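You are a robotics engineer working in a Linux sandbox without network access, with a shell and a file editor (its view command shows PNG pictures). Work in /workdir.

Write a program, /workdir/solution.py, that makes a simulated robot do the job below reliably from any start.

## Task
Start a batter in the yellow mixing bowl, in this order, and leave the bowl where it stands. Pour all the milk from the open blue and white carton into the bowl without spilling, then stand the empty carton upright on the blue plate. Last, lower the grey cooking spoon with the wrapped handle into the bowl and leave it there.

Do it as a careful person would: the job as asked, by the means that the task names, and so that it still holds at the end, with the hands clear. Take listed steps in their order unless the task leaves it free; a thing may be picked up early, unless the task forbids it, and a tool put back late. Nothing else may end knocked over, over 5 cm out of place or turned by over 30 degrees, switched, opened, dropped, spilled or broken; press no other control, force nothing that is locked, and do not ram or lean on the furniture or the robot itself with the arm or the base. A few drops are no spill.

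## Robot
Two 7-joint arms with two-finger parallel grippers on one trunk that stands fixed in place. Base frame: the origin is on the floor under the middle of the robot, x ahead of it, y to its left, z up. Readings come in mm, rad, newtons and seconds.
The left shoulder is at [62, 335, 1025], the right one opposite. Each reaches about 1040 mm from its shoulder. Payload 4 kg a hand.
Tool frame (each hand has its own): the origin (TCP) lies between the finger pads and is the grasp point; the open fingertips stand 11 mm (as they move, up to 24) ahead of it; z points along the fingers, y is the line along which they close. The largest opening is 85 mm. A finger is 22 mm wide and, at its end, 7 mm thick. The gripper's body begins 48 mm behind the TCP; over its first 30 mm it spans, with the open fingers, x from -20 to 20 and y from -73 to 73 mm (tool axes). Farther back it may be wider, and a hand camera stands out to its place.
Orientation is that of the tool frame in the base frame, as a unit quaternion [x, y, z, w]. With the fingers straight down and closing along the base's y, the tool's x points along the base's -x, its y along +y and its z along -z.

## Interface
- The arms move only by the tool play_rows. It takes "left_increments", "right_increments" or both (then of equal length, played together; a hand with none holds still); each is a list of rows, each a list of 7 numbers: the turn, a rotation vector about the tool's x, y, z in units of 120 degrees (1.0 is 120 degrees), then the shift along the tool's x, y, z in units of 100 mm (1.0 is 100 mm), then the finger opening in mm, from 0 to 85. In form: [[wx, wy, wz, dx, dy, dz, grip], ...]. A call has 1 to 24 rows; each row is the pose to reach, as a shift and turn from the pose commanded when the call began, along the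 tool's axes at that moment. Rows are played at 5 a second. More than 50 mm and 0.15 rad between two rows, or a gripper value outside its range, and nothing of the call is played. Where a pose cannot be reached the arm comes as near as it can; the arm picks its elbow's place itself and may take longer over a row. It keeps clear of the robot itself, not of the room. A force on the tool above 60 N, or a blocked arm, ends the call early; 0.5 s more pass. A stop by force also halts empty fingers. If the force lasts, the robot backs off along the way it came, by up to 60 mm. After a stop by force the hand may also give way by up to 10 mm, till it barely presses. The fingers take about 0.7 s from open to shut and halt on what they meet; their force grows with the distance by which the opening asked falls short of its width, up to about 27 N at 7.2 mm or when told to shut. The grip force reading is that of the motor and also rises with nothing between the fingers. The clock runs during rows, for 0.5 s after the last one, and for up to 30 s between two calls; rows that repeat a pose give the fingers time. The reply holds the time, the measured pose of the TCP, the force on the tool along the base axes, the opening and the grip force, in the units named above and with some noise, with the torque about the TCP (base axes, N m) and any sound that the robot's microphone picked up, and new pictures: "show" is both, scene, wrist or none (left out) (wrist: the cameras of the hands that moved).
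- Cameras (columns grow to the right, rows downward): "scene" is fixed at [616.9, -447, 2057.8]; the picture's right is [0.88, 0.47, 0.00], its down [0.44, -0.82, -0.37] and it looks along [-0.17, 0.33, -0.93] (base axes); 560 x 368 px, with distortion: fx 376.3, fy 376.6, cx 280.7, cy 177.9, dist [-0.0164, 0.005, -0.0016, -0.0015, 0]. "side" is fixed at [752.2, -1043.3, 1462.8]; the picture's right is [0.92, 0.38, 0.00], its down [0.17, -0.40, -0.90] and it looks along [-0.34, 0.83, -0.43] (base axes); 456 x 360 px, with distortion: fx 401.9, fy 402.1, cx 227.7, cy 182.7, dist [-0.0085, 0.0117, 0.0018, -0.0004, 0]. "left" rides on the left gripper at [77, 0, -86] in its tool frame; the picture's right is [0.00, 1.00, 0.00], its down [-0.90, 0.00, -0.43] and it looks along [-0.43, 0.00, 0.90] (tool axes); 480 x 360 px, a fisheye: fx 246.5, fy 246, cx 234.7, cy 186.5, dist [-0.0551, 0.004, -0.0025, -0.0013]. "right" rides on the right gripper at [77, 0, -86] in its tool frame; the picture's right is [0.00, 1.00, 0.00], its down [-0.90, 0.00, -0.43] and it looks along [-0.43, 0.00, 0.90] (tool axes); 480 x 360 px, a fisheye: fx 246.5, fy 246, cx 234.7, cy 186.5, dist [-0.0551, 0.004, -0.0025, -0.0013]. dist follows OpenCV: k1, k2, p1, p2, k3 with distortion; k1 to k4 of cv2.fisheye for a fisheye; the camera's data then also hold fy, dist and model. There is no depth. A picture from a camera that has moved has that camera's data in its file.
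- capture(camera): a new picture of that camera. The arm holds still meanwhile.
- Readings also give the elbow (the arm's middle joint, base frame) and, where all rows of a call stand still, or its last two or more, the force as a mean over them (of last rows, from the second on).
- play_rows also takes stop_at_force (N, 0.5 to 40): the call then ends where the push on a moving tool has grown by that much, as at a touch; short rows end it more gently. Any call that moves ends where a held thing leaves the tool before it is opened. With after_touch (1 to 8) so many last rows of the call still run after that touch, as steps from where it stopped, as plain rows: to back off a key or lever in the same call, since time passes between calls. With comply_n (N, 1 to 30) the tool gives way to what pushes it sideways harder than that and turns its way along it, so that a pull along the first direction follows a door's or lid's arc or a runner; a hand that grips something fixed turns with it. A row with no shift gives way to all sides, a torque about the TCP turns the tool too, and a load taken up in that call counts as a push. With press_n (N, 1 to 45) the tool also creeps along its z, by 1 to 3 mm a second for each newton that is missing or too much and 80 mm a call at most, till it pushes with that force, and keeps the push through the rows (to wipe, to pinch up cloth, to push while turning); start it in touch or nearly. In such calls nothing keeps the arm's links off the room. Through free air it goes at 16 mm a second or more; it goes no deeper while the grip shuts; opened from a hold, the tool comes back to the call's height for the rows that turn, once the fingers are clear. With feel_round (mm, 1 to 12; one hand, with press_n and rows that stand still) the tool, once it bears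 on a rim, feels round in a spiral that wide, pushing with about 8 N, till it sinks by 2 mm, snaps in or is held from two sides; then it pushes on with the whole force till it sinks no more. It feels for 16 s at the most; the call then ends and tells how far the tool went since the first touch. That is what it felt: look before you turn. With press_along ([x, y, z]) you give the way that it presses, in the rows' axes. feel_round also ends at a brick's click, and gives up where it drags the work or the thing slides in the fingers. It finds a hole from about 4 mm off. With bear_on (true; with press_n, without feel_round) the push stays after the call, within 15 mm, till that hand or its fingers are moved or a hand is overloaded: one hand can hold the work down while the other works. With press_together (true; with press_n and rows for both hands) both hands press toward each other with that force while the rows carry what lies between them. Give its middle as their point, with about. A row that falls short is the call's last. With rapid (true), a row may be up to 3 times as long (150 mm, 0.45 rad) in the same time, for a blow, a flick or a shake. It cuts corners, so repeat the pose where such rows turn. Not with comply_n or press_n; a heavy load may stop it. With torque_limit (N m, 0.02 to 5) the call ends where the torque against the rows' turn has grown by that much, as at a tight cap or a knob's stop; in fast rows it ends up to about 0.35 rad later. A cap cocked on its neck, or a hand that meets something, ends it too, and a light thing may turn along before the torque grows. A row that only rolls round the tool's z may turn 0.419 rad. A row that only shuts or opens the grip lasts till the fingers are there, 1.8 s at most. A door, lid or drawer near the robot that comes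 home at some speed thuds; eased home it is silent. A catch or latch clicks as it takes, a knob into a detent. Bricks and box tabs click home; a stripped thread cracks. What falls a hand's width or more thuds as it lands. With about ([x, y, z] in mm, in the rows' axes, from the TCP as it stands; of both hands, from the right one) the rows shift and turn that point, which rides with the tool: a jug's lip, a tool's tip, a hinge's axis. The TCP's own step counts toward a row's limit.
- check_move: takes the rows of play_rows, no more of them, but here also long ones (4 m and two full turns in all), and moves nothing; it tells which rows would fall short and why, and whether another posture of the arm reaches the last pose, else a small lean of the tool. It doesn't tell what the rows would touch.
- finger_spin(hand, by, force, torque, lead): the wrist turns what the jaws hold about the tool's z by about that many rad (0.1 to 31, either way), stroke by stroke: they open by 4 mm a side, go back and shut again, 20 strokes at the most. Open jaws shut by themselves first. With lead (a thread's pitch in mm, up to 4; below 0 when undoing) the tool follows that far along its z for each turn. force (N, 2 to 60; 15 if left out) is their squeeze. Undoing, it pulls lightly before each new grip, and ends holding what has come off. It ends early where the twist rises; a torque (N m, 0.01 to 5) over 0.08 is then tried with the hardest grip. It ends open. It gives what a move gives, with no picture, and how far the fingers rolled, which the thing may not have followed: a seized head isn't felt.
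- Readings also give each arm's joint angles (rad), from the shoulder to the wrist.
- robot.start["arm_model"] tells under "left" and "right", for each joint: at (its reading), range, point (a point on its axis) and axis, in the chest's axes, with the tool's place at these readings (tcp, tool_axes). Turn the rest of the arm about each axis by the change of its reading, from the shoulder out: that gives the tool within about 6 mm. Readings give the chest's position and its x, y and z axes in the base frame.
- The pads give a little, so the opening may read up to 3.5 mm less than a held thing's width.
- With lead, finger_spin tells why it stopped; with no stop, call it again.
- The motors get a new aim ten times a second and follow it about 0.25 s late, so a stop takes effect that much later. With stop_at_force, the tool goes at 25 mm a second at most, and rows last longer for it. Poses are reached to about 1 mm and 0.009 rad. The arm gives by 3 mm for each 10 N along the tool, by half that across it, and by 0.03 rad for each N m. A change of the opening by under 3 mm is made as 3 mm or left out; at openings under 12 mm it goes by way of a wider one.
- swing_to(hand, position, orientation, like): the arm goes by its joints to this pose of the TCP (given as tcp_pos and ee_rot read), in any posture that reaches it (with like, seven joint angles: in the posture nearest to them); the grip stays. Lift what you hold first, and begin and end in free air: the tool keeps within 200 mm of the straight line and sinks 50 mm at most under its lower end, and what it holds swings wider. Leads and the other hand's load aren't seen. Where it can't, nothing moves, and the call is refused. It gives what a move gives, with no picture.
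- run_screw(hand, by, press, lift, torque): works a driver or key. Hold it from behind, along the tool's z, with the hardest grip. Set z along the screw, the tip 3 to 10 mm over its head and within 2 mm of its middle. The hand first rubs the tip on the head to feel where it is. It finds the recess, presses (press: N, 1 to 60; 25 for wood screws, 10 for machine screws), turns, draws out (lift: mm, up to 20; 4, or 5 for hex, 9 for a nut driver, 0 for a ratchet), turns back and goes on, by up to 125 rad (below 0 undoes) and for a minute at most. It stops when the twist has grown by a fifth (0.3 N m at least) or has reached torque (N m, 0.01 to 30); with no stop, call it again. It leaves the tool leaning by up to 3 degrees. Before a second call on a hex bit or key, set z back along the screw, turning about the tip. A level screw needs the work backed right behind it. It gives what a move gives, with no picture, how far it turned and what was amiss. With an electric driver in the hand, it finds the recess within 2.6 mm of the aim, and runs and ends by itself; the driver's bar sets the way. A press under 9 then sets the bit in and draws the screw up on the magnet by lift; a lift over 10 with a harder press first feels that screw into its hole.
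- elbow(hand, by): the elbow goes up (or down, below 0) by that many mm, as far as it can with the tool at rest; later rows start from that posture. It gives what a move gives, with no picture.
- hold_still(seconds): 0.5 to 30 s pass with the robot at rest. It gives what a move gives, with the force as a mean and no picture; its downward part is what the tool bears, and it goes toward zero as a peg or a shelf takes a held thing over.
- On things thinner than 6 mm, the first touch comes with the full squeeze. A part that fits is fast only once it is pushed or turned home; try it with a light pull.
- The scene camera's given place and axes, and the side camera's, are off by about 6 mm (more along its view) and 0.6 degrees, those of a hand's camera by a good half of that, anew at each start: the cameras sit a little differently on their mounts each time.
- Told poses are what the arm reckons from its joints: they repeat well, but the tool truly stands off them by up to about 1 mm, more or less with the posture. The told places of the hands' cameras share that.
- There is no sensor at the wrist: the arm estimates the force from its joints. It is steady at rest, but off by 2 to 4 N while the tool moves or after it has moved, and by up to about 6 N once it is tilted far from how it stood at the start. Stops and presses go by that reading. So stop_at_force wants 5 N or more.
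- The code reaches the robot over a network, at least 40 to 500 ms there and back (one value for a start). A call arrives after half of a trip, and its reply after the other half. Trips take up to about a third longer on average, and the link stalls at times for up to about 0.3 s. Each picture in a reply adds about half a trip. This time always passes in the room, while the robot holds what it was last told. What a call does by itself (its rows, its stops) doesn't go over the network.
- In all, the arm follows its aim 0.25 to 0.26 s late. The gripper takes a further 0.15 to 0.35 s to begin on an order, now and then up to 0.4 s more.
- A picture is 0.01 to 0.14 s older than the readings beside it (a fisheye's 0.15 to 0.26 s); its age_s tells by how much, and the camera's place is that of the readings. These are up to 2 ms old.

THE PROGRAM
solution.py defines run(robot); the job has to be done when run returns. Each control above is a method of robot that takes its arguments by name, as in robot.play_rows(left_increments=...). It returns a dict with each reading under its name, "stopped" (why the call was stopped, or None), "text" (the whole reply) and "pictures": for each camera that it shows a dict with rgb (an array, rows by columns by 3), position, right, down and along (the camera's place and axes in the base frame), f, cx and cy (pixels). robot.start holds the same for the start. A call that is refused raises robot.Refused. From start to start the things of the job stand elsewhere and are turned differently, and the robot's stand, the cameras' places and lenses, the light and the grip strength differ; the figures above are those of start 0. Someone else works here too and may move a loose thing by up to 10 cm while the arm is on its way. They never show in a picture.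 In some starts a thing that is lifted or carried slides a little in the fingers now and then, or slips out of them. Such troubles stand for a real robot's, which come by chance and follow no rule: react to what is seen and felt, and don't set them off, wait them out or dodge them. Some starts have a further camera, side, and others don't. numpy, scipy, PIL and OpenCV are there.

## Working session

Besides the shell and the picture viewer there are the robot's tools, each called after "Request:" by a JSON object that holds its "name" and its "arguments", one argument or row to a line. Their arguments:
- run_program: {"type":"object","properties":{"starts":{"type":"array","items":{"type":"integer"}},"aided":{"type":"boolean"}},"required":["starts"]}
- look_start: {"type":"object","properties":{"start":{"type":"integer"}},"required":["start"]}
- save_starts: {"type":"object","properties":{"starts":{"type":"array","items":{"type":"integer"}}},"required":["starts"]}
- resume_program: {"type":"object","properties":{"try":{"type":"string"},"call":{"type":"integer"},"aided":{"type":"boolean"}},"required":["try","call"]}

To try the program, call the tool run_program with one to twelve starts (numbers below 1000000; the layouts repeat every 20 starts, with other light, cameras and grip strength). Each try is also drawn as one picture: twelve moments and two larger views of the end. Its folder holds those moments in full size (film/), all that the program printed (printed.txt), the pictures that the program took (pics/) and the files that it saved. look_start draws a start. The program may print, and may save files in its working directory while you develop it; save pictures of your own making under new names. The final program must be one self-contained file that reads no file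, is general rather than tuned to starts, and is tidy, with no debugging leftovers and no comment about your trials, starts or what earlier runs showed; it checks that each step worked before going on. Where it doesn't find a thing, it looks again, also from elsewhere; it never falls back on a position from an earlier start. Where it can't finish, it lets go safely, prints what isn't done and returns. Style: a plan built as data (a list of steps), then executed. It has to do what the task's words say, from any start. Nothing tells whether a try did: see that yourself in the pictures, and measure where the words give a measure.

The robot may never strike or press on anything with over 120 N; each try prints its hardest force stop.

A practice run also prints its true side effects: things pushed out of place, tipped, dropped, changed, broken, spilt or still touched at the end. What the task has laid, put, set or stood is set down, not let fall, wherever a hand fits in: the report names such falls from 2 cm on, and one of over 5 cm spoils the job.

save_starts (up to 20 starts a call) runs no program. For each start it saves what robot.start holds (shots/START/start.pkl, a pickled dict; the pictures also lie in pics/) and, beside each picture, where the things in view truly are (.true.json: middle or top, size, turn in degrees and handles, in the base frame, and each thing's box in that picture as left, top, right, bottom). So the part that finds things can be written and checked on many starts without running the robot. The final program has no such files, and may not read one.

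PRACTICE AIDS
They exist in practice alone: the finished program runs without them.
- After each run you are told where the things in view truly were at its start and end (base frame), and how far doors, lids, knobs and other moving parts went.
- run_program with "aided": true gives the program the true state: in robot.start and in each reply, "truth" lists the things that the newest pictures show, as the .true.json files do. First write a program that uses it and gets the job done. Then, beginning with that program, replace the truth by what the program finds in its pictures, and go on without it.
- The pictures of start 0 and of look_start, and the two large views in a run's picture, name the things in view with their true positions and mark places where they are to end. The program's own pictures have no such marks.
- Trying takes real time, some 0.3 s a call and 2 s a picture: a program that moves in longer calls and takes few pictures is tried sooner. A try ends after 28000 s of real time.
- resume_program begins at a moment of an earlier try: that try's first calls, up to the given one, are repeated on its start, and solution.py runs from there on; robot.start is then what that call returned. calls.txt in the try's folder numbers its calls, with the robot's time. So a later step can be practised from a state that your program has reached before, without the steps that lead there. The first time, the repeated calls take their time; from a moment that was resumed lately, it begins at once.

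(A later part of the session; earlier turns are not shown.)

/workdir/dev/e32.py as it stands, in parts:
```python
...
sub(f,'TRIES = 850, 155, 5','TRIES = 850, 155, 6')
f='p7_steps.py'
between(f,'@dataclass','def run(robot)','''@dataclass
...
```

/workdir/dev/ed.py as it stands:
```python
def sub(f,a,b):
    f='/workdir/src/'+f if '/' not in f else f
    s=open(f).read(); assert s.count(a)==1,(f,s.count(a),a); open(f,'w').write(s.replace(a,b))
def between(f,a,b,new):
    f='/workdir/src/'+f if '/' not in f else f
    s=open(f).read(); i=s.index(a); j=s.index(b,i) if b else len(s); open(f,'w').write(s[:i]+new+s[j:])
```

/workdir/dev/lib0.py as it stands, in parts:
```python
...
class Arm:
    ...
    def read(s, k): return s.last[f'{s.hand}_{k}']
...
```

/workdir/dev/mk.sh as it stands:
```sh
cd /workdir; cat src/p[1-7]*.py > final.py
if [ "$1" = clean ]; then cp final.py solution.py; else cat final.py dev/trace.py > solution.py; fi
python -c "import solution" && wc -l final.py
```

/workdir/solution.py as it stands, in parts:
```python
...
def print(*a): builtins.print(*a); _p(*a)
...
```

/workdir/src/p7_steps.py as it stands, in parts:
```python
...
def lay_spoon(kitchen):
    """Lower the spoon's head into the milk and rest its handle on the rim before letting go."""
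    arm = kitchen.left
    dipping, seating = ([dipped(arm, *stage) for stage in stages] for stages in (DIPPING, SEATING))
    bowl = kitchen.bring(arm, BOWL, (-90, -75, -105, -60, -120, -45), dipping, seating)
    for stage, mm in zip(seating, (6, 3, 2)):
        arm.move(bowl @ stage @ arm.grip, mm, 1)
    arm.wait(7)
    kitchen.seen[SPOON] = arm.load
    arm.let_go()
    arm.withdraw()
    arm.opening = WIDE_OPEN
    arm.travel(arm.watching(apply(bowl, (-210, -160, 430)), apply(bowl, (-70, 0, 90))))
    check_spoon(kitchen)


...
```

```bash
cd /workdir; sed 's/ el \[.*//' runs/037_start108/trace.txt | cut -c1-200 | head -150; sed 's/ el \[.*//' runs/036_start116/trace.txt | cut -c1-200 | sed -n 120,140p
```

```text
      TRUTH moved spoon [537.0, 105.0, 940.0] -89.0 -> [538.0, 102.0, 950.0] -88.0 10
       #0 survey/spot scene search bowl q0.97 [530.   11.3 906.4] yaw 0 lean 0.0 pitch -0 ERR [ -8.  -22.7   0.4] true yaw 90.0 tilt 0
       #0 survey/spot scene search plate q1.00 [861.5  32.7 860. ] yaw 0 lean 0.0 pitch -0 ERR [-12.5 -21.3   0. ] true yaw -149.0 tilt 0
       #0 survey/spot scene search carton q0.89 [866.8  36.9 948.3] yaw 52 lean 0.0 pitch -0 ERR [-10.2 -18.1  -6.7] true yaw -40.0 tilt 0
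       #0 survey/spot scene search spoon q0.42 [518.9  53.2 868. ] yaw 107 lean 0.0 pitch -0 ERR [-19.1 -48.8 -82. ] true yaw -88.0 tilt 10
      TRUTH moved spoon [538.0, 102.0, 950.0] -88.0 -> [537.0, 104.0, 941.0] -89.0 17
 258.1 survey/swing swing l [ 475  214 1139] w85.2 F[-1.2, -1.4, -3.4] 
 259.1 survey/swing swing r [ 600 -400 1220] w84.8 F[0.1, 2.1, -2.2] 
      TRUTH moved spoon [538.0, 103.0, 942.0] -89.0 -> [537.0, 102.0, 945.0] -89.0 13
       #1 survey/locate/glance left fit bowl q0.85 [542.   32.4 906.4] yaw 0 lean 0.0 pitch -0 ERR [ 4.  -1.6  0.4] true yaw 90.0 tilt 0
      TRUTH moved spoon [537.0, 102.0, 945.0] -89.0 -> [538.0, 105.0, 938.0] -89.0 21
       #2 survey/glance left fit bowl q0.86 [541.3  33.8 908.7] yaw 0 lean 0.0 pitch -0 ERR [ 3.3 -0.2  2.7] true yaw 90.0 tilt 0
      TRUTH moved spoon [538.0, 105.0, 938.0] -89.0 -> [537.0, 100.0, 956.0] -89.0 3
       #3 take_spoon/locate/glance left fit bowl q0.88 [541.3  33.9 908.7] yaw 0 lean 0.0 pitch -0 ERR [ 3.3 -0.1  2.7] true yaw 90.0 tilt 0
      TRUTH moved spoon [537.0, 100.0, 956.0] -89.0 -> [537.0, 104.0, 941.0] -89.0 18
       #4 take_spoon/look_over_spoon/recall/find/spot left search spoon q0.57 [ 489.4 -154.1  870.3] yaw 158 lean 0.0 pitch -0 ERR [ -47.6 -258.1  -70.7] true yaw -89.0 tilt 18
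       #4 take_spoon/look_over_spoon/recall/find/spot/search_fallen/best_of left anyside spoon q0.55 [259.   25.8 870.1] yaw -90 lean 15.0 pitch -0 ERR [-278.   -78.2  -70.9] true yaw -89.0 tilt 18
       #4 take_spoon/look_over_spoon/recall/find/spot/search_fallen/best_of left anyside spoon q0.58 [559.3  71.5 869. ] yaw -95 lean 0.5 pitch 0 ERR [ 22.3 -32.5 -72. ] true yaw -89.0 tilt 18
       #4 take_spoon/look_over_spoon/recall/find/spot/search_fallen/best_of left anyside spoon q0.26 [515.4  -8.7 874.3] yaw -132 lean 30.0 pitch -1 ERR [ -21.6 -112.7  -66.7] true yaw -89.0 tilt 18
       #4 take_spoon/look_over_spoon/recall/find/spot/search_fallen/best_of left anyside spoon q0.83 [541.6 100.2 937.5] yaw -89 lean 16.5 pitch 14 ERR [ 4.6 -3.8 -3.5] true yaw -89.0 tilt 18
      TRUTH moved spoon [537.0, 104.0, 941.0] -89.0 -> [537.0, 100.0, 955.0] -89.0 4
 266.9 take_spoon/look_over_spoon/travel play_ l [ 540  157 1174] w85.2 F[-1.1, -0.3, -0.1] 
      TRUTH moved spoon [537.0, 100.0, 955.0] -89.0 -> [537.0, 104.0, 939.0] -89.0 19
       #5 take_spoon/look_over_spoon left anyside spoon q0.80 [537.9  97.4 959. ] yaw -90 lean 7.8 pitch 3 ERR [ 0.9 -6.6 20. ] true yaw -89.0 tilt 19
      TRUTH moved spoon [537.0, 104.0, 939.0] -89.0 -> [537.0, 101.0, 947.0] -89.0 12
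 268.8 take_spoon/grasp play_ l [ 536  156 1174] w85.2 F[-0.2, 0.4, -0.9] 
      TRUTH moved spoon [537.0, 101.0, 947.0] -89.0 -> [537.0, 103.0, 942.0] -89.0 16
       #6 take_spoon/grasp/glance left fit spoon q0.85 [537.9 100.  942.1] yaw -89 lean 11.9 pitch 10 ERR [ 0.9 -3.   0.1] true yaw -89.0 tilt 16
      TRUTH moved spoon [537.0, 103.0, 942.0] -89.0 -> [536.0, 106.0, 937.0] -89.0 21
 274.9 take_spoon/grasp play_ l [ 536  202 1058] w65.2 F[0.2, 0.1, -0.9] 
      TRUTH moved spoon [536.0, 106.0, 937.0] -89.0 -> [536.0, 102.0, 948.0] -89.0 11
       #7 take_spoon/grasp/glance left fit spoon q0.77 [536.1 103.5 936. ] yaw -90 lean 18.7 pitch 17 ERR [  0.1   1.5 -12. ] true yaw -89.0 tilt 11
      TRUTH moved spoon [536.0, 102.0, 948.0] -89.0 -> [536.0, 107.0, 934.0] -89.0 25
 278.0 take_spoon/grasp play_ l [ 535  204 1007] w65.2 F[-0.7, 0.2, -1.0] 
      TRUTH moved spoon [536.0, 107.0, 934.0] -89.0 -> [536.0, 101.0, 952.0] -89.0 7
       #8 take_spoon/grasp/glance left fit spoon q0.82 [535.2 105.3 934.7] yaw -90 lean 26.1 pitch 25 ERR [ -0.8   4.3 -17.3] true yaw -89.0 tilt 7
      TRUTH moved spoon [536.0, 101.0, 952.0] -89.0 -> [536.0, 106.0, 934.0] -89.0 25
 279.7 take_spoon/grasp play_ l [536 206 992] w65.2 F[0.0, 1.3, -0.8] 
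      TRUTH moved spoon [536.0, 106.0, 934.0] -89.0 -> [537.0, 100.0, 953.0] -89.0 7
 281.3 take_spoon/grasp/set_fingers play_ l [536 206 992] w31.2 F[-0.1, 1.3, -0.9] 
       #9 take_spoon/grasp/check_grip left fit spoon q0.67 [535.8  97.1 948.3] yaw -89 lean 18.8 pitch 17 ERR [-1.2 -2.9 -4.7] true yaw -89.0 tilt 7
 283.4 take_spoon/lift play_ l [ 536  197 1004] w31.2 F[-0.3, 2.3, -2.9] 
       #10 take_spoon/lift/check_grip left fit spoon q0.71 [535.7  94.9 948.4] yaw -89 lean 22.2 pitch 21 ERR [-1.3 -3.1 -2.6] true yaw -89.0 tilt 14
 284.9 take_spoon/lift play_ l [ 536  193 1012] w31.2 F[1.5, 2.2, -3.4] 
       #11 take_spoon/lift/check_grip left fit spoon q0.79 [536.2  93.9 951.7] yaw -89 lean 24.8 pitch 24 ERR [-1.8 -2.1 -3.3] true yaw -89.0 tilt 16
 287.0 take_spoon/lift play_ l [ 536  192 1057] w31.2 F[0.3, 2.1, -4.2] 
       #12 take_spoon/lift/check_grip left fit spoon q0.91 [535.3  95.3 996.3] yaw -90 lean 22.4 pitch 21 ERR [-1.7 -1.7 -0.7] true yaw -89.0 tilt 18
 289.7 take_spoon/lift play_ l [ 536  187 1157] w31.2 F[0.4, 1.1, -2.8] 
       #13 take_spoon/lift/check_grip left fit spoon q0.91 [ 538.    93.2 1092.2] yaw -88 lean 25.5 pitch 23 ERR [-0.  -3.8  1.2] true yaw -88.0 tilt 22
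       #14 lay_spoon/bring/locate/glance left fit bowl q0.52 [537.7  31.3 908.7] yaw 0 lean 0.0 pitch -0 ERR [-0.3 -2.7  2.7] true yaw 90.0 tilt 0
       #14 lay_spoon/bring/locate/spot left search bowl q0.17 [537.7  31.3 908.7] yaw 0 lean 0.0 pitch -0 ERR [-0.3 -2.7  2.7] true yaw 90.0 tilt 0
       #15 lay_spoon/bring/locate/glance scene fit bowl q1.00 [541.6  33.6 908.7] yaw 0 lean 0.0 pitch -0 ERR [ 3.6 -0.4  2.7] true yaw 90.0 tilt 0
      no reach lay_spoon/bring/choose/reaches left hand would fall short: row 1, 2 (row 1: joint 6 at its end (1 is at the shoulder); sh
      no reach lay_spoon/bring/choose/reaches left hand would fall short: row 1, 2, 3 (row 1: joint 6 at its end (1 is at the shoulder);
      no reach lay_spoon/bring/choose/reaches left hand would fall short: row 1 (row 1: joint 6 at its end (1 is at the shoulder); short
      no reach lay_spoon/bring/choose/reaches left hand would fall short: row 1, 2, 3 (row 1: joint 6 at its end (1 is at the shoulder);
      no reach lay_spoon/bring/choose/reaches left hand would fall short: row 1 (row 1: joint 6 at its end (1 is at the shoulder); short
      no reach lay_spoon/bring/choose/reaches left hand would fall short: row 1, 2, 3 (row 1: joint 6 at its end (1 is at the shoulder);
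Trying to lower the spoon into the bowl: the left arm finds no way there.
 293.8 clear_hand/set_down play_ l [ 536  187 1158] w31.2 F[1.1, 0.7, -2.8] 
 297.0 clear_hand/set_down play_ l [ 536  187 1135] w31.2 F[0.6, 0.3, -1.4] 
 300.1 clear_hand/set_down play_ l [ 537  186 1111] w31.2 F[0.7, 2.3, -2.1] 
 303.3 clear_hand/set_down play_ l [ 535  186 1087] w31.2 F[-0.1, 1.2, -3.1] 
 306.4 clear_hand/set_down play_ l [ 536  187 1063] w31.2 F[0.6, 0.6, -0.7] 
 309.6 clear_hand/set_down play_ l [ 536  185 1040] w31.2 F[1.5, -0.1, -1.5] 
 312.8 clear_hand/set_down play_ l [ 537  185 1016] w31.2 F[1.5, 2.0, -1.9] 
 315.1 clear_hand/set_down play_ l [ 536  187 1006] w31.2 F[-0.2, 1.3, -0.8] STOP stopped in row 8 (left hand): the force on the tool changed 
 316.4 clear_hand/set_down/let_go/set_fingers play_ l [ 536  187 1006] w36.9 F[-0.1, 1.3, -1.5] 
 317.8 clear_hand/set_down/let_go/set_fingers play_ l [ 536  187 1006] w64.8 F[-0.1, 1.2, -1.7] 
 320.1 clear_hand/set_down/let_go play_ l [ 545  141 1077] w64.8 F[0.6, 1.3, -2.1] 
 321.0 clear_hand/withdraw play_ l [ 545  142 1091] w64.8 F[1.4, 1.3, -1.5] 
 322.4 clear_hand/go_home play_ l [ 544  142 1094] w84.8 F[0.1, 1.5, -2.1] 
 328.0 clear_hand/go_home/swing swing l [ 480  250 1220] w84.8 F[0.9, -2.2, -1.2] 
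 329.0 clear_hand/go_home play_ r [ 600 -400 1220] w84.8 F[0.4, 3.3, -3.3] 
 329.9 clear_hand/go_home/swing swing r [ 600 -400 1220] w84.8 F[0.5, 3.3, -3.2] 
       #16 take_spoon/locate/glance left fit bowl q0.94 [542.   33.8 908.7] yaw 0 lean 0.0 pitch -0 ERR [ 4.  -0.2  2.7] true yaw 90.0 tilt 0
 332.6 take_spoon/look_over_spoon/travel play_ l [ 535  143 1191] w84.8 F[-0.3, -0.8, -1.5] 
       #17 take_spoon/look_over_spoon left anyside spoon q0.84 [538.3  97.4 935.2] yaw -89 lean 24.0 pitch 23 ERR [ 2.3 -2.6  0.2] true yaw -88.0 tilt 25
 334.4 take_spoon/grasp play_ l [ 536  148 1188] w84.8 F[-0.2, -0.8, -0.7] 
       #18 take_spoon/grasp/glance left fit spoon q0.79 [538.4  97.8 935.9] yaw -89 lean 23.8 pitch 23 ERR [ 2.4 -2.2  0.9] true yaw -88.0 tilt 25
 340.4 take_spoon/grasp play_ l [ 535  202 1079] w64.8 F[-1.7, -1.1, 0.5] 
       #19 take_spoon/grasp/glance left fit spoon q0.79 [537.2  98.5 937.3] yaw -88 lean 24.5 pitch 24 ERR [ 1.2 -1.5  2.3] true yaw -88.0 tilt 25
 343.8 take_spoon/grasp play_ l [ 534  203 1021] w64.8 F[0.7, 1.1, -0.2] 
       #20 take_spoon/grasp/glance left fit spoon q0.79 [537.   99.2 937.5] yaw -89 lean 25.7 pitch 25 ERR [ 1.  -0.8  2.5] true yaw -88.0 tilt 25
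 346.0 take_spoon/grasp play_ l [534 203 994] w64.8 F[-0.7, -0.9, 0.2] 
 348.2 take_spoon/grasp/set_fingers play_ l [534 203 994] w36.9 F[-0.4, -0.6, 0.4] 
       #21 take_spoon/grasp/check_grip left fit spoon q0.87 [536.9  99.1 937.6] yaw -89 lean 26.5 pitch 25 ERR [-0.1  0.1  2.6] true yaw -88.0 tilt 25
 349.9 take_spoon/lift play_ l [ 534  204 1006] w36.9 F[-0.8, 0.2, -3.2] 
       #22 take_spoon/lift/check_grip left fit spoon q0.85 [536.6  99.3 949.9] yaw -89 lean 25.7 pitch 25 ERR [ 0.6 -0.7  2.9] true yaw -89.0 tilt 25
 351.2 take_spoon/lift play_ l [ 535  203 1007] w36.9 F[-1.0, -0.3, -2.5] 
       #23 take_spoon/lift/check_grip left fit spoon q0.87 [538.5  99.  951.1] yaw -89 lean 25.8 pitch 25 ERR [ 0.5 -0.   3.1] true yaw -88.0 tilt 25
 353.4 take_spoon/lift play_ l [ 534  203 1053] w36.9 F[0.0, -0.2, -1.8] 
       #24 take_spoon/lift/check_grip left fit spoon q0.91 [535.5  98.8 997.7] yaw -89 lean 25.3 pitch 25 ERR [ 0.5 -0.2  2.7] true yaw -89.0 tilt 25
 355.7 take_spoon/lift play_ l [ 535  204 1148] w36.4 F[0.7, -0.9, -2.3] 
       #25 take_spoon/lift/check_grip left fit spoon q0.89 [ 537.9   99.5 1091.5] yaw -89 lean 26.1 pitch 25 ERR [ 0.9 -0.5  2.5] true yaw -88.0 tilt 25
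       #26 lay_spoon/bring/locate/glance left fit bowl q0.98 [539.2  32.7 908.7] yaw 0 lean 0.0 pitch -0 ERR [ 1.2 -1.3  2.7] true yaw 90.0 tilt 0
 358.2 lay_spoon/bring play_ l [ 539  246 1108] w36.4 F[0.6, -0.9, 0.4] 
       #27 lay_spoon/bring/check_grip left fit spoon q0.89 [ 539.6  133.9 1070.8] yaw -90 lean 15.0 pitch 15 ERR [ 0.6 -0.1  2.8] true yaw -89.0 tilt 17
       #28 lay_spoon/bring/locate/glance left fit bowl q0.80 [539.   33.3 908.7] yaw 0 lean 0.0 pitch -0 ERR [ 1.  -0.7  2.7] true yaw 90.0 tilt 0
 360.4 lay_spoon/bring play_ l [ 539  213 1062] w36.4 F[-0.5, 0.8, -0.9] 
       #29 lay_spoon/bring/check_grip left fit spoon q0.91 [538.  114.3 996.8] yaw -90 lean 30.2 pitch 30 ERR [-0.  -0.7  2.8] true yaw -90.0 tilt 31
       #30 lay_spoon/bring/locate/glance left fit bowl q0.86 [538.1  32.6 908.7] yaw 0 lean 0.0 pitch -0 ERR [ 0.1 -1.4  2.7] true yaw 90.0 tilt 0
 363.6 lay_spoon play_ l [ 539  210 1011] w36.4 F[-2.7, -0.1, 0.9] 
 365.5 lay_spoon play_ l [ 538  198 1002] w36.4 F[-0.8, 3.0, 0.8] 
 367.8 lay_spoon play_ l [539 201 992] w36.4 F[-1.8, 0.7, 7.2] 
 375.6 lay_spoon/wait hold_ r [ 600 -400 1220] w84.8 F[0.0, 4.0, -2.7] 
      TRUTH moved spoon [539.0, 94.0, 939.0] -90.0 -> [538.0, 96.0, 935.0] -90.0 27
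 377.3 lay_spoon/let_go/set_fingers play_ l [539 201 992] w42.8 F[-1.0, -0.8, 0.9] 
 378.6 lay_spoon/let_go/set_fingers play_ l [539 201 992] w64.8 F[-1.0, -0.5, 0.9] 
 381.0 lay_spoon/let_go play_ l [ 547  219 1071] w64.8 F[0.6, -1.5, -2.3] 
 383.0 lay_spoon/withdraw play_ l [ 548  219 1192] w64.8 F[-1.1, -0.8, -1.6] 
 385.8 lay_spoon/travel play_ l [ 392  229 1168] w84.8 F[2.0, -2.2, -2.9] 
 388.0 lay_spoon/check_spoon/wait hold_ r [ 600 -400 1220] w84.8 F[0.2, 3.6, -2.7] 
       #31 lay_spoon/check_spoon left fit spoon q0.83 [546.   91.9 927.5] yaw -91 lean 23.2 pitch 23 ERR [ 8.  -4.1 -7.5] true yaw -90.0 tilt 27
 389.6 lay_spoon/check_spoon/wait hold_ r [ 600 -400 1220] w84.8 F[0.2, 3.5, -2.7] 
 391.4 lay_spoon/check_spoon/wait hold_ r [ 600 -400 1220] w84.8 F[0.2, 3.6, -2.6] 
 393.6 lay_spoon/check_spoon/wait hold_ r [ 600 -400 1220] w84.8 F[0.1, 3.5, -2.7] 
The milk and the spoon are in the bowl, and the carton stands on the plate.
 199.5 take_spoon/lift play_ l [579 314 936] w34.9 F[1.1, -0.2, 0.2] 
       #43 take_spoon/lift/check_grip left fit spoon q0.97 [607.2 203.7 925.6] yaw -76 lean 1.7 pitch 1 ERR [ 1.2  0.7 -1.4] true yaw -77.0 tilt 12
 201.9 take_spoon/lift play_ l [ 581  313 1032] w34.9 F[1.5, 1.0, -0.7] 
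       #44 take_spoon/lift/check_grip left fit spoon q0.97 [ 608.2  202.4 1022.7] yaw -77 lean 1.1 pitch 1 ERR [ 1.2  0.4 -1.3] true yaw -77.0 tilt 10
       #45 locate/glance left fit bowl q0.00 [491.3 -61.1 906.6] yaw 0 lean 0.0 pitch -0 ERR [ 3.3 -0.1  0.6] true yaw 90.0 tilt 0
       #45 locate/spot left search bowl q0.00 
       #46 locate/glance scene fit bowl q0.99 [490.3 -60.9 906.6] yaw 0 lean 0.0 pitch -0 ERR [2.3 0.1 0.6] true yaw 90.0 tilt 0
TEST DROP at row 4 of 14
 205.2  play_ l [ 517  198 1083] w69.9 F[2.3, 1.9, 0.4] 
 207.0 set_fingers play_ l [ 517  198 1083] w0.0 F[2.1, 1.7, 0.5] 
Trying to lower the spoon into the bowl: the spoon slipped out of the fingers.
 208.4 clear_hand/let_go/set_fingers play_ l [ 517  198 1083] w6.1 F[2.2, 1.7, 0.5] 
 210.1 clear_hand/let_go/set_fingers play_ l [ 517  198 1083] w65.5 F[2.2, 1.9, 0.4] 
 212.4 clear_hand/let_go play_ l [ 508  198 1168] w65.5 F[1.3, 0.0, -0.1] 
 215.6 clear_hand/withdraw play_ l [ 506  200 1286] w65.5 F[1.8, 0.4, -0.7] 
 217.0 clear_hand/go_home play_ l [ 506  199 1221] w85.3 F[1.0, -0.2, 0.3] 
 221.2 clear_hand/go_home/swing swing l [ 480  250 1220] w85.3 F[1.8, 1.0, 2.1] 
 222.2 clear_hand/go_home play_ r [ 600 -400 1220] w82.7 F[-0.5, 1.3, -2.8] 
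 223.1 clear_hand/go_home/swing swing r [ 600 -400 1220] w82.7 F[-0.6, 1.2, -2.9] 
       #47 take_spoon/locate/glance left fit bowl q0.94 [490.9 -62.3 906.6] yaw 0 lean 0.0 pitch -0 ERR [ 2.9 -1.3  0.6] true yaw 90.0 tilt 0
 226.2 take_spoon/look_over_spoon/travel play_ l [ 595  260 1076] w85.3 F[1.1, 0.8, 1.1] 
```

```bash
cd /workdir; sed 's/ el \[.*//' runs/036_start102/trace.txt | cut -c1-200 | sed -n 14,48p; echo; for d in runs/0[23]*; do if [ -f $d/printed.txt ]; then g=$(grep -h "Trying\|TEST" $d/printed.txt | sed 's/Trying to //' | tr '\n' '|' | cut -c1-230); [ -n "$g" ] && echo "${d#runs/}: $g"; fi; done
```

```text
  39.0 take_carton/grasp play_ r [ 560 -556  956] w85.3 F[-1.9, 0.4, -3.2] 
       #5 take_carton/grasp/glance right fit carton q0.95 [ 589.7 -504.1  948. ] yaw 60 lean 0.0 pitch -0 ERR [-0.3 -0.1  0. ] true yaw -120.0 tilt 0
  41.5 take_carton/grasp play_ r [ 582 -517  955] w85.3 F[-1.4, 0.5, -2.4] 
       #6 take_carton/grasp/glance right fit carton q0.89 [ 589.4 -503.6  948.2] yaw 60 lean 0.0 pitch -0 ERR [-0.6  0.4  0.2] true yaw -120.0 tilt 0
  42.8 take_carton/grasp play_ r [ 589 -503  955] w85.3 F[-0.3, -0.2, -3.3] 
  44.5 take_carton/grasp/set_fingers play_ r [ 590 -504  955] w73.1 F[-0.1, 0.6, -4.2] 
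       #7 take_carton/grasp/check_grip right fit carton q0.92 [ 589.4 -502.7  948. ] yaw 61 lean 0.2 pitch 0 ERR [-0.6  0.3  0. ] true yaw -119.0 tilt 0
  46.0 take_carton/lift play_ r [ 590 -504  970] w73.1 F[0.3, 0.6, -6.8] 
       #8 take_carton/lift/check_grip right fit carton q0.94 [ 589.6 -503.2  963.2] yaw 60 lean 0.2 pitch 0 ERR [-0.4  0.8 -0.8] true yaw -119.0 tilt 0
  48.9 take_carton/lift play_ r [ 588 -504 1017] w74.9 F[-2.2, 0.2, 1.1] 
       #9 take_carton/lift/check_grip right fit carton q0.34 [ 586.2 -508.1  989.7] yaw 59 lean 2.7 pitch -3 ERR [ 4.2  3.9 36.7] true yaw -127.0 tilt 11
       #9 take_carton/lift/check_grip right fit carton q0.37 [ 585.6 -513.1 1000.8] yaw 53 lean 3.9 pitch -4 ERR [ 3.6 -1.1 47.8] true yaw -127.0 tilt 11
Trying to take the carton: the carton cannot be made out in the fingers.
  50.3 clear_hand/go_home play_ l [ 463  131 1220] w85.3 F[1.8, -1.4, -2.4] 
  51.5 clear_hand/go_home/swing swing l [ 480  250 1220] w85.3 F[1.0, -0.6, -0.4] 
  52.3 clear_hand/set_down play_ r [ 589 -504 1017] w74.9 F[-2.7, 0.5, 1.8] 
  53.6 clear_hand/set_down play_ r [ 590 -504 1017] w74.9 F[-1.0, -0.1, -0.4] STOP stopped in row 4 (right hand): the force on the tool changed
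  55.0 clear_hand/set_down play_ r [ 589 -504 1017] w74.9 F[-0.7, -1.0, -0.2] STOP stopped in row 4 (right hand): the force on the tool changed
      TRUTH moved carton [583.0, -513.0, 954.0] -127.0 -> [580.0, -513.0, 952.0] -132.0 8
  56.9 clear_hand/set_down/let_go/set_fingers play_ r [ 589 -504 1017] w81.7 F[-0.7, -1.2, 0.2] 
  58.2 clear_hand/set_down/let_go/set_fingers play_ r [ 589 -504 1017] w85.3 F[0.0, -1.3, 0.2] 
      TRUTH moved carton [578.0, -515.0, 951.0] -132.0 -> [566.0, -529.0, 948.0] -115.0 0
  60.3 clear_hand/set_down/let_go play_ r [ 548 -577 1032] w85.3 F[0.5, 1.7, -3.3] 
  62.1 clear_hand/withdraw play_ r [ 548 -577 1152] w85.3 F[-0.3, 1.1, -2.4] 
  63.3 clear_hand/go_home play_ r [ 547 -577 1220] w85.3 F[-0.7, 1.5, -1.7] 
  66.0 clear_hand/go_home/swing swing r [ 600 -400 1220] w85.3 F[0.8, 0.9, -1.6] 
      no reach take_carton/grasp/choose/reaches right hand would fall short: row 2, 3, 4, 5 (row 2: joint 4 at its end (1 is at the should
  68.1 take_carton/grasp play_ r [ 532 -603 1108] w85.3 F[-0.2, -0.5, -1.0] 
       #10 take_carton/grasp/glance right fit carton q0.30 [ 582.5 -500.4  948.6] yaw 62 lean 0.0 pitch -0 ERR [16.5 28.6  0.6] true yaw -115.0 tilt 0
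Trying to take the carton: the carton is not where it was.
  69.0 clear_hand/go_home play_ l [ 480  250 1220] w85.3 F[2.3, -1.4, 0.1] 
  69.9 clear_hand/go_home/swing swing l [ 480  250 1220] w85.3 F[2.3, -1.4, 0.1] 
  71.2 clear_hand/go_home play_ r [ 532 -602 1221] w85.3 F[-0.8, -0.3, -1.8] 
  74.0 clear_hand/go_home/swing swing r [ 600 -400 1220] w85.3 F[-0.8, 0.7, -2.4] 
       #11 take_carton/recall/find/spot right search carton q0.33 [ 605.3 -112.1  948.2] yaw 48 lean 0.0 pitch -0 ERR [ 39.3 416.9   0.2] true yaw -115.0 tilt 0

021_start13: take the spoon: the spoon slid in the fingers.|
021_start16: take the carton: the carton cannot be made out in the fingers.|take the carton: the right arm fell short.|take the carton: the carton is not where it was.|
021_start31: take the carton: the carton slid in the fingers.|take the carton: the carton slid in the fingers.|
022_start16: find the bowl: the carton cannot be made out in the fingers.|
023_start0: take the carton: the carton is not where it was.|
023_start10: take the carton: the carton is not where it was.|take the spoon: the spoon slid in the fingers.|
023_start13: take the spoon: the spoon slipped out of the fingers.|
023_start7: take the carton: the carton is not where it was.|
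023_start8: take the carton: the carton is not where it was.|
028_start100: lower the spoon into the bowl: the left arm stopped: stopped in row 9 (left hand): the held thing left the tool; the commanded pose is now the measured one.|clear a hand: the spoon slipped out of the fingers.|lower the spoon into 
028_start148: take the carton: the carton slid in the fingers.|
028_start153: take the carton: the carton slid in the fingers.|
030_start101: TEST DROP at row 1 of 14|lower the spoon into the bowl: the spoon slipped out of the fingers.|
030_start104: TEST DROP at row 5 of 14|lower the spoon into the bowl: the spoon slipped out of the fingers.|lower the spoon into the bowl: the spoon is not where it was.|
030_start105: TEST DROP at row 8 of 14|lower the spoon into the bowl: the spoon slipped out of the fingers.|lower the spoon into the bowl: the spoon is not where it was.|lower the spoon into the bowl: the spoon is nowhere to be seen.|lower the 
030_start108: TEST DROP at row 4 of 14|lower the spoon into the bowl: the spoon slipped out of the fingers.|lower the spoon into the bowl: the spoon is not where it was.|
030_start109: TEST DROP at row 7 of 14|lower the spoon into the bowl: the spoon slipped out of the fingers.|lower the spoon into the bowl: the spoon is not where it was.|
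030_start110: TEST DROP at row 6 of 14|lower the spoon into the bowl: the spoon slipped out of the fingers.|lower the spoon into the bowl: the spoon is not where it was.|lower the spoon into the bowl: the spoon is nowhere to be seen.|lower the 
030_start111: TEST DROP at row 2 of 14|lower the spoon into the bowl: the spoon slipped out of the fingers.|lower the spoon into the bowl: the spoon is not where it was.|lower the spoon into the bowl: the fingers did not shut on the spoon.|lowe
030_start112: TEST DROP at row 10 of 14|lower the spoon into the bowl: the spoon slipped out of the fingers.|lower the spoon into the bowl: the spoon is not where it was.|
030_start113: TEST DROP at row 8 of 14|lower the spoon into the bowl: the spoon slipped out of the fingers.|lower the spoon into the bowl: the spoon slid in the fingers.|
030_start114: take the carton: the carton slid in the fingers.|take the carton: the carton slid in the fingers.|TEST DROP at row 6 of 14|lower the spoon into the bowl: the spoon slipped out of the fingers.|lower the spoon into the bowl: the spo
030_start115: TEST DROP at row 4 of 14|lower the spoon into the bowl: the spoon slipped out of the fingers.|lower the spoon into the bowl: the spoon is not where it was.|
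030_start116: TEST DROP at row 4 of 14|lower the spoon into the bowl: the spoon slipped out of the fingers.|lower the spoon into the bowl: the spoon does not lie in the bowl.|
036_start102: take the carton: the carton cannot be made out in the fingers.|take the carton: the carton is not where it was.|TEST DROP at row 11 of 14|lower the spoon into the bowl: the spoon slipped out of the fingers.|lower the spoon into th
036_start103: take the spoon: the spoon slid in the fingers.|take the spoon: the spoon slipped out of the fingers.|TEST DROP at row 3 of 15|lower the spoon into the bowl: the spoon slipped out of the fingers.|
036_start105: TEST DROP at row 8 of 14|lower the spoon into the bowl: the spoon slipped out of the fingers.|
036_start108: TEST DROP at row 4 of 14|lower the spoon into the bowl: the spoon slipped out of the fingers.|
036_start111: TEST DROP at row 2 of 14|lower the spoon into the bowl: the spoon slipped out of the fingers.|
036_start112: TEST DROP at row 10 of 14|lower the spoon into the bowl: the spoon slipped out of the fingers.|
036_start113: TEST DROP at row 8 of 14|lower the spoon into the bowl: the spoon slipped out of the fingers.|lower the spoon into the bowl: the spoon cannot be made out from close by.|
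036_start116: take the carton: the carton slipped out of the fingers.|take the carton: the carton is not where it was.|TEST DROP at row 4 of 14|lower the spoon into the bowl: the spoon slipped out of the fingers.|lower the spoon into the bowl: 
037_start108: lower the spoon into the bowl: the left arm finds no way there.|
```

```bash
cd /workdir/dev; python - <<'E'
from ed import *
sub('p7_steps.py','''    """Lower the spoon's head into the milk and rest its handle on the rim before letting go."""''','''    """Lower the spoon's head into the milk, rest its handle on the rim, and let go once the milk is calm."""''')
E
cd ..; bash dev/mk.sh clean; awk 'length>120{print FILENAME": "FNR": "length}' solution.py; python - <<'E'
import ast,re,collections
s=open('/workdir/solution.py').read(); t=ast.parse(s)
names=collections.Counter(re.findall(r'[A-Za-z_]\w*',s))
for n in ast.walk(t):
    if isinstance(n,(ast.FunctionDef,ast.ClassDef)) and names[n.name]<2: print('unused def',n.name)
    if isinstance(n,ast.Name) and isinstance(n.ctx,ast.Store) and names[n.id]<2: print('unused name',n.id,n.lineno)
    if isinstance(n,ast.Attribute) and isinstance(n.ctx,ast.Store) and names[n.attr]<2: print('unused attr',n.attr)
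for f in ast.walk(t):
    if isinstance(f,ast.FunctionDef):
        loads={n.id for n in ast.walk(f) if isinstance(n,ast.Name) and isinstance(n.ctx,ast.Load)}
        for n in ast.walk(f):
            if isinstance(n,ast.Name) and isinstance(n.ctx,ast.Store) and n.id not in loads and n.id!='_': print('unused local',f.name,n.id)
        for a in f.args.args:
            if a.arg not in loads: print('unused arg',f.name,a.arg)
E
rm -rf src_v37; cp -r src src_v37
```

```text
1133 final.py
unused arg nearest_alignment random
unused arg finger_shape eye
unused arg plate_shape eye
```

Request:
{"name": "run_program", "arguments": {
  "starts": [200,201,202,203,204,205,206,207,208,209,210,211]
}}

```text
start 200: the program ran to its end; ended at 273 s after 151 calls; force stops 0; side effects: none; picture: runs/038_start200/film.png
truly, at the start (base frame, mm): blue milk carton middle [528.0, -424.0, 948.0], turned -93.0 degrees; yellow mixing bowl middle [488.0, -11.0, 906.0], turned 90.0 degrees; side plate middle [747.0, -198.0, 860.0], turned -2.0 degrees; grey cooking spoon middle [538.0, 258.0, 868.0], turned -112.0 degrees; carton cap middle [450.0, -220.0, 857.0], turned 90.0 degrees
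truly, at the end (base frame, mm): blue milk carton middle [726.0, -203.0, 955.0], turned -143.0 degrees; yellow mixing bowl middle [488.0, -15.0, 906.0], turned 90.0 degrees; side plate middle [747.0, -198.0, 860.0], turned -2.0 degrees; grey cooking spoon middle [489.0, 52.0, 937.0], turned -88.0 degrees; carton cap middle [450.0, -220.0, 857.0], turned 90.0 degrees
truly, parts that move: middle shallow island drawer slides from 0 (shut) to 430 (open) mm: 0 at the start, 0 to 0 on the way, 0 at the end; left shallow island drawer slides from 0 (shut) to 430 (open) mm: 0 at the start, 0 to 0 on the way, 0 at the end
Trying to take the carton: the carton cannot be made out in the fingers.
Trying to clear a hand: it found no way there; nothing moved.
The milk and the spoon are in the bowl, and the carton stands on the plate.

start 201: the program ran to its end; ended at 167 s after 122 calls; force stops 0; side effects: none; picture: runs/038_start201/film.png
truly, at the start (base frame, mm): blue milk carton middle [664.0, -371.0, 948.0], turned 166.0 degrees; yellow mixing bowl middle [538.0, -61.0, 906.0], turned 90.0 degrees; side plate middle [923.0, -152.0, 860.0], turned -112.0 degrees; grey cooking spoon middle [588.0, 208.0, 868.0], turned -112.0 degrees
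truly, at the end (base frame, mm): blue milk carton middle [916.0, -146.0, 955.0], turned 129.0 degrees; yellow mixing bowl middle [538.0, -63.0, 906.0], turned 90.0 degrees; side plate middle [923.0, -152.0, 860.0], turned -112.0 degrees; grey cooking spoon middle [539.0, 3.0, 937.0], turned -88.0 degrees; carton cap middle [500.0, -270.0, 857.0], turned 90.0 degrees
truly, parts that move: middle shallow island drawer slides from 0 (shut) to 430 (open) mm: 0 at the start, 0 to 0 on the way, 0 at the end; left shallow island drawer slides from 0 (shut) to 430 (open) mm: 0 at the start, 0 to 0 on the way, 0 at the end
The milk and the spoon are in the bowl, and the carton stands on the plate.

start 202: the program ran to its end; ended at 169 s after 127 calls; force stops 0; side effects: none; picture: runs/038_start202/film.png
truly, at the start (base frame, mm): blue milk carton middle [590.0, -504.0, 948.0], turned -120.0 degrees; yellow mixing bowl middle [538.0, -61.0, 906.0], turned 90.0 degrees; side plate middle [895.0, -421.0, 860.0], turned 35.0 degrees; grey cooking spoon middle [588.0, 208.0, 868.0], turned -112.0 degrees; carton cap middle [500.0, -270.0, 857.0], turned 90.0 degrees
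truly, at the end (base frame, mm): blue milk carton middle [902.0, -422.0, 955.0], turned -157.0 degrees; yellow mixing bowl middle [538.0, -64.0, 906.0], turned 90.0 degrees; side plate middle [895.0, -421.0, 860.0], turned 35.0 degrees; grey cooking spoon middle [538.0, 2.0, 935.0], turned -90.0 degrees; carton cap middle [500.0, -270.0, 857.0], turned 90.0 degrees
truly, parts that move: middle shallow island drawer slides from 0 (shut) to 430 (open) mm: 0 at the start, 0 to 0 on the way, 0 at the end; left shallow island drawer slides from 0 (shut) to 430 (open) mm: 0 at the start, 0 to 0 on the way, 0 at the end
The milk and the spoon are in the bowl, and the carton stands on the plate.

start 203: the program ran to its end; ended at 194 s after 121 calls; force stops 0; side effects: none; picture: runs/038_start203/film.png
truly, at the start (base frame, mm): blue milk carton middle [830.0, -247.0, 948.0], turned -36.0 degrees; yellow mixing bowl middle [538.0, -11.0, 906.0], turned 90.0 degrees; side plate middle [847.0, 8.0, 860.0], turned -39.0 degrees; grey cooking spoon middle [588.0, 258.0, 868.0], turned -112.0 degrees; carton cap middle [500.0, -220.0, 857.0], turned 90.0 degrees
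truly, at the end (base frame, mm): blue milk carton middle [845.0, 9.0, 955.0], turned -41.0 degrees; yellow mixing bowl middle [538.0, -15.0, 906.0], turned 90.0 degrees; side plate middle [847.0, 8.0, 860.0], turned -39.0 degrees; grey cooking spoon middle [536.0, 51.0, 935.0], turned -92.0 degrees; carton cap middle [500.0, -220.0, 857.0], turned 90.0 degrees
truly, parts that move: middle shallow island drawer slides from 0 (shut) to 430 (open) mm: 0 at the start, 0 to 0 on the way, 0 at the end; left shallow island drawer slides from 0 (shut) to 430 (open) mm: 0 at the start, 0 to 0 on the way, 0 at the end
The milk and the spoon are in the bowl, and the carton stands on the plate.

start 204: the program ran to its end; ended at 306 s after 176 calls; force stops 0; side effects: cooking spoon was dropped, not set down; grey cooking spoon was let fall 6 cm into its place; picture: runs/038_start204/film.png
truly, at the start (base frame, mm): blue milk carton middle [592.0, -442.0, 948.0], turned 16.0 degrees; yellow mixing bowl middle [588.0, -61.0, 906.0], turned 90.0 degrees; side plate middle [954.0, -80.0, 860.0], turned 106.0 degrees; grey cooking spoon middle [638.0, 208.0, 868.0], turned -112.0 degrees
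truly, at the end (base frame, mm): blue milk carton middle [957.0, -83.0, 955.0], turned 40.0 degrees; yellow mixing bowl middle [588.0, -61.0, 906.0], turned 90.0 degrees; side plate middle [954.0, -80.0, 860.0], turned 106.0 degrees; grey cooking spoon middle [712.0, 202.0, 868.0], turned -97.0 degrees; carton cap middle [550.0, -270.0, 857.0], turned 90.0 degrees
truly, parts that move: middle shallow island drawer slides from 0 (shut) to 430 (open) mm: 0 at the start, 0 to 0 on the way, 0 at the end; left shallow island drawer slides from 0 (shut) to 430 (open) mm: 0 at the start, 0 to 0 on the way, 0 at the end
Trying to take the carton: the carton slid in the fingers.
Trying to take the spoon: the spoon slipped out of the fingers.
Trying to take the spoon: it found no way there; nothing moved.
Trying to take the spoon: it found no way there; nothing moved.
Trying to take the spoon: it found no way there; nothing moved.
Trying to take the spoon: it found no way there; nothing moved.
Trying to take the spoon: it found no way there; nothing moved.
Not done: take the spoon; lower the spoon into the bowl.

start 205: the program ran to its end; ended at 220 s after 147 calls; force stops 0; side effects: none; picture: runs/038_start205/film.png
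truly, at the start (base frame, mm): blue milk carton middle [578.0, -424.0, 948.0], turned -100.0 degrees; yellow mixing bowl middle [538.0, -11.0, 906.0], turned 90.0 degrees; side plate middle [886.0, -217.0, 860.0], turned -164.0 degrees; grey cooking spoon middle [588.0, 258.0, 868.0], turned -112.0 degrees; carton cap middle [500.0, -220.0, 857.0], turned 90.0 degrees
truly, at the end (base frame, mm): blue milk carton middle [881.0, -219.0, 955.0], turned -147.0 degrees; yellow mixing bowl middle [538.0, -14.0, 906.0], turned 90.0 degrees; side plate middle [886.0, -217.0, 860.0], turned -164.0 degrees; grey cooking spoon middle [537.0, 52.0, 935.0], turned -90.0 degrees; carton cap middle [500.0, -220.0, 857.0], turned 90.0 degrees
truly, parts that move: middle shallow island drawer slides from 0 (shut) to 430 (open) mm: 0 at the start, 0 to 0 on the way, 0 at the end; left shallow island drawer slides from 0 (shut) to 430 (open) mm: 0 at the start, 0 to 0 on the way, 0 at the end
Trying to take the carton: the carton slid in the fingers.
The milk and the spoon are in the bowl, and the carton stands on the plate.

start 206: the program ran to its end; ended at 167 s after 121 calls; force stops 0; side effects: none; picture: runs/038_start206/film.png
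truly, at the start (base frame, mm): blue milk carton middle [446.0, -312.0, 948.0], turned -98.0 degrees; yellow mixing bowl middle [488.0, -11.0, 906.0], turned 90.0 degrees; side plate middle [797.0, -74.0, 860.0], turned 81.0 degrees; grey cooking spoon middle [538.0, 258.0, 868.0], turned -112.0 degrees; carton cap middle [450.0, -220.0, 857.0], turned 90.0 degrees
truly, at the end (base frame, mm): blue milk carton middle [796.0, -72.0, 955.0], turned -135.0 degrees; yellow mixing bowl middle [488.0, -14.0, 906.0], turned 90.0 degrees; side plate middle [797.0, -74.0, 860.0], turned 81.0 degrees; grey cooking spoon middle [489.0, 54.0, 937.0], turned -89.0 degrees; carton cap middle [450.0, -220.0, 857.0], turned 90.0 degrees
truly, parts that move: middle shallow island drawer slides from 0 (shut) to 430 (open) mm: 0 at the start, 0 to 0 on the way, 0 at the end; left shallow island drawer slides from 0 (shut) to 430 (open) mm: 0 at the start, 0 to 0 on the way, 0 at the end
The milk and the spoon are in the bowl, and the carton stands on the plate.

start 207: the program ran to its end; ended at 263 s after 179 calls; force stops 0; side effects: none; picture: runs/038_start207/film.png
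truly, at the start (base frame, mm): blue milk carton middle [574.0, -421.0, 948.0], turned -12.0 degrees; yellow mixing bowl middle [538.0, 39.0, 906.0], turned 90.0 degrees; side plate middle [802.0, -283.0, 860.0], turned 67.0 degrees; grey cooking spoon middle [588.0, 308.0, 868.0], turned -112.0 degrees; carton cap middle [500.0, -170.0, 857.0], turned 90.0 degrees
truly, at the end (base frame, mm): blue milk carton middle [780.0, -291.0, 955.0], turned -57.0 degrees; yellow mixing bowl middle [538.0, 36.0, 906.0], turned 90.0 degrees; side plate middle [802.0, -283.0, 860.0], turned 67.0 degrees; grey cooking spoon middle [540.0, 102.0, 936.0], turned -89.0 degrees; carton cap middle [500.0, -170.0, 857.0], turned 90.0 degrees
truly, parts that move: middle shallow island drawer slides from 0 (shut) to 430 (open) mm: 0 at the start, 0 to 0 on the way, 0 at the end; left shallow island drawer slides from 0 (shut) to 430 (open) mm: 0 at the start, 0 to 0 on the way, 0 at the end
Trying to take the spoon: the spoon slid in the fingers.
Trying to take the spoon: the spoon slipped out of the fingers.
The milk and the spoon are in the bowl, and the carton stands on the plate.

start 208: the program ran to its end; ended at 177 s after 122 calls; force stops 0; side effects: none; picture: runs/038_start208/film.png
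truly, at the start (base frame, mm): blue milk carton middle [753.0, -359.0, 948.0], turned -98.0 degrees; yellow mixing bowl middle [538.0, 39.0, 906.0], turned 90.0 degrees; side plate middle [874.0, 54.0, 860.0], turned -149.0 degrees; grey cooking spoon middle [588.0, 308.0, 868.0], turned -112.0 degrees
truly, at the end (base frame, mm): blue milk carton middle [874.0, 55.0, 955.0], turned -38.0 degrees; yellow mixing bowl middle [538.0, 37.0, 906.0], turned 90.0 degrees; side plate middle [874.0, 54.0, 860.0], turned -149.0 degrees; grey cooking spoon middle [539.0, 104.0, 937.0], turned -88.0 degrees; carton cap middle [500.0, -170.0, 857.0], turned 90.0 degrees
truly, parts that move: middle shallow island drawer slides from 0 (shut) to 430 (open) mm: 0 at the start, 0 to 0 on the way, 0 at the end; left shallow island drawer slides from 0 (shut) to 430 (open) mm: 0 at the start, 0 to 0 on the way, 0 at the end
The milk and the spoon are in the bowl, and the carton stands on the plate.

start 209: the program ran to its end; ended at 219 s after 121 calls; force stops 0; side effects: none; picture: runs/038_start209/film.png
truly, at the start (base frame, mm): blue milk carton middle [536.0, -489.0, 948.0], turned 32.0 degrees; yellow mixing bowl middle [538.0, -61.0, 906.0], turned 90.0 degrees; side plate middle [828.0, -329.0, 860.0], turned 58.0 degrees; grey cooking spoon middle [588.0, 208.0, 868.0], turned -112.0 degrees
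truly, at the end (base frame, mm): blue milk carton middle [826.0, -325.0, 955.0], turned 28.0 degrees; yellow mixing bowl middle [538.0, -64.0, 906.0], turned 90.0 degrees; side plate middle [828.0, -329.0, 860.0], turned 57.0 degrees; grey cooking spoon middle [540.0, 3.0, 937.0], turned -88.0 degrees; carton cap middle [500.0, -270.0, 857.0], turned 90.0 degrees
truly, parts that move: middle shallow island drawer slides from 0 (shut) to 430 (open) mm: 0 at the start, 0 to 0 on the way, 0 at the end; left shallow island drawer slides from 0 (shut) to 430 (open) mm: 0 at the start, 0 to 0 on the way, 0 at the end
The milk and the spoon are in the bowl, and the carton stands on the plate.

start 210: the program ran to its end; ended at 168 s after 126 calls; force stops 0; side effects: none; picture: runs/038_start210/film.png
truly, at the start (base frame, mm): blue milk carton middle [525.0, -456.0, 948.0], turned 85.0 degrees; yellow mixing bowl middle [538.0, -11.0, 906.0], turned 90.0 degrees; side plate middle [734.0, -440.0, 860.0], turned -91.0 degrees; grey cooking spoon middle [588.0, 258.0, 868.0], turned -112.0 degrees; carton cap middle [500.0, -220.0, 857.0], turned 90.0 degrees
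truly, at the end (base frame, mm): blue milk carton middle [734.0, -443.0, 955.0], turned 23.0 degrees; yellow mixing bowl middle [538.0, -12.0, 906.0], turned 89.0 degrees; side plate middle [734.0, -440.0, 860.0], turned -91.0 degrees; grey cooking spoon middle [537.0, 53.0, 935.0], turned -91.0 degrees; carton cap middle [500.0, -220.0, 857.0], turned 90.0 degrees
truly, parts that move: middle shallow island drawer slides from 0 (shut) to 430 (open) mm: 0 at the start, 0 to 0 on the way, 0 at the end; left shallow island drawer slides from 0 (shut) to 430 (open) mm: 0 at the start, 0 to 0 on the way, 0 at the end
The milk and the spoon are in the bowl, and the carton stands on the plate.

start 211: the program ran to its end; ended at 199 s after 122 calls; force stops 0; side effects: none; picture: runs/038_start211/film.png
truly, at the start (base frame, mm): blue milk carton middle [531.0, -502.0, 948.0], turned -114.0 degrees; yellow mixing bowl middle [538.0, -11.0, 906.0], turned 90.0 degrees; side plate middle [878.0, -377.0, 860.0], turned -35.0 degrees; grey cooking spoon middle [588.0, 258.0, 868.0], turned -112.0 degrees; carton cap middle [500.0, -220.0, 857.0], turned 90.0 degrees
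truly, at the end (base frame, mm): blue milk carton middle [875.0, -375.0, 955.0], turned -158.0 degrees; yellow mixing bowl middle [538.0, -12.0, 906.0], turned 90.0 degrees; side plate middle [878.0, -377.0, 860.0], turned -35.0 degrees; grey cooking spoon middle [538.0, 54.0, 935.0], turned -90.0 degrees; carton cap middle [500.0, -220.0, 857.0], turned 90.0 degrees
truly, parts that move: middle shallow island drawer slides from 0 (shut) to 430 (open) mm: 0 at the start, 0 to 0 on the way, 0 at the end; left shallow island drawer slides from 0 (shut) to 430 (open) mm: 0 at the start, 0 to 0 on the way, 0 at the end
The milk and the spoon are in the bowl, and the carton stands on the plate.
```

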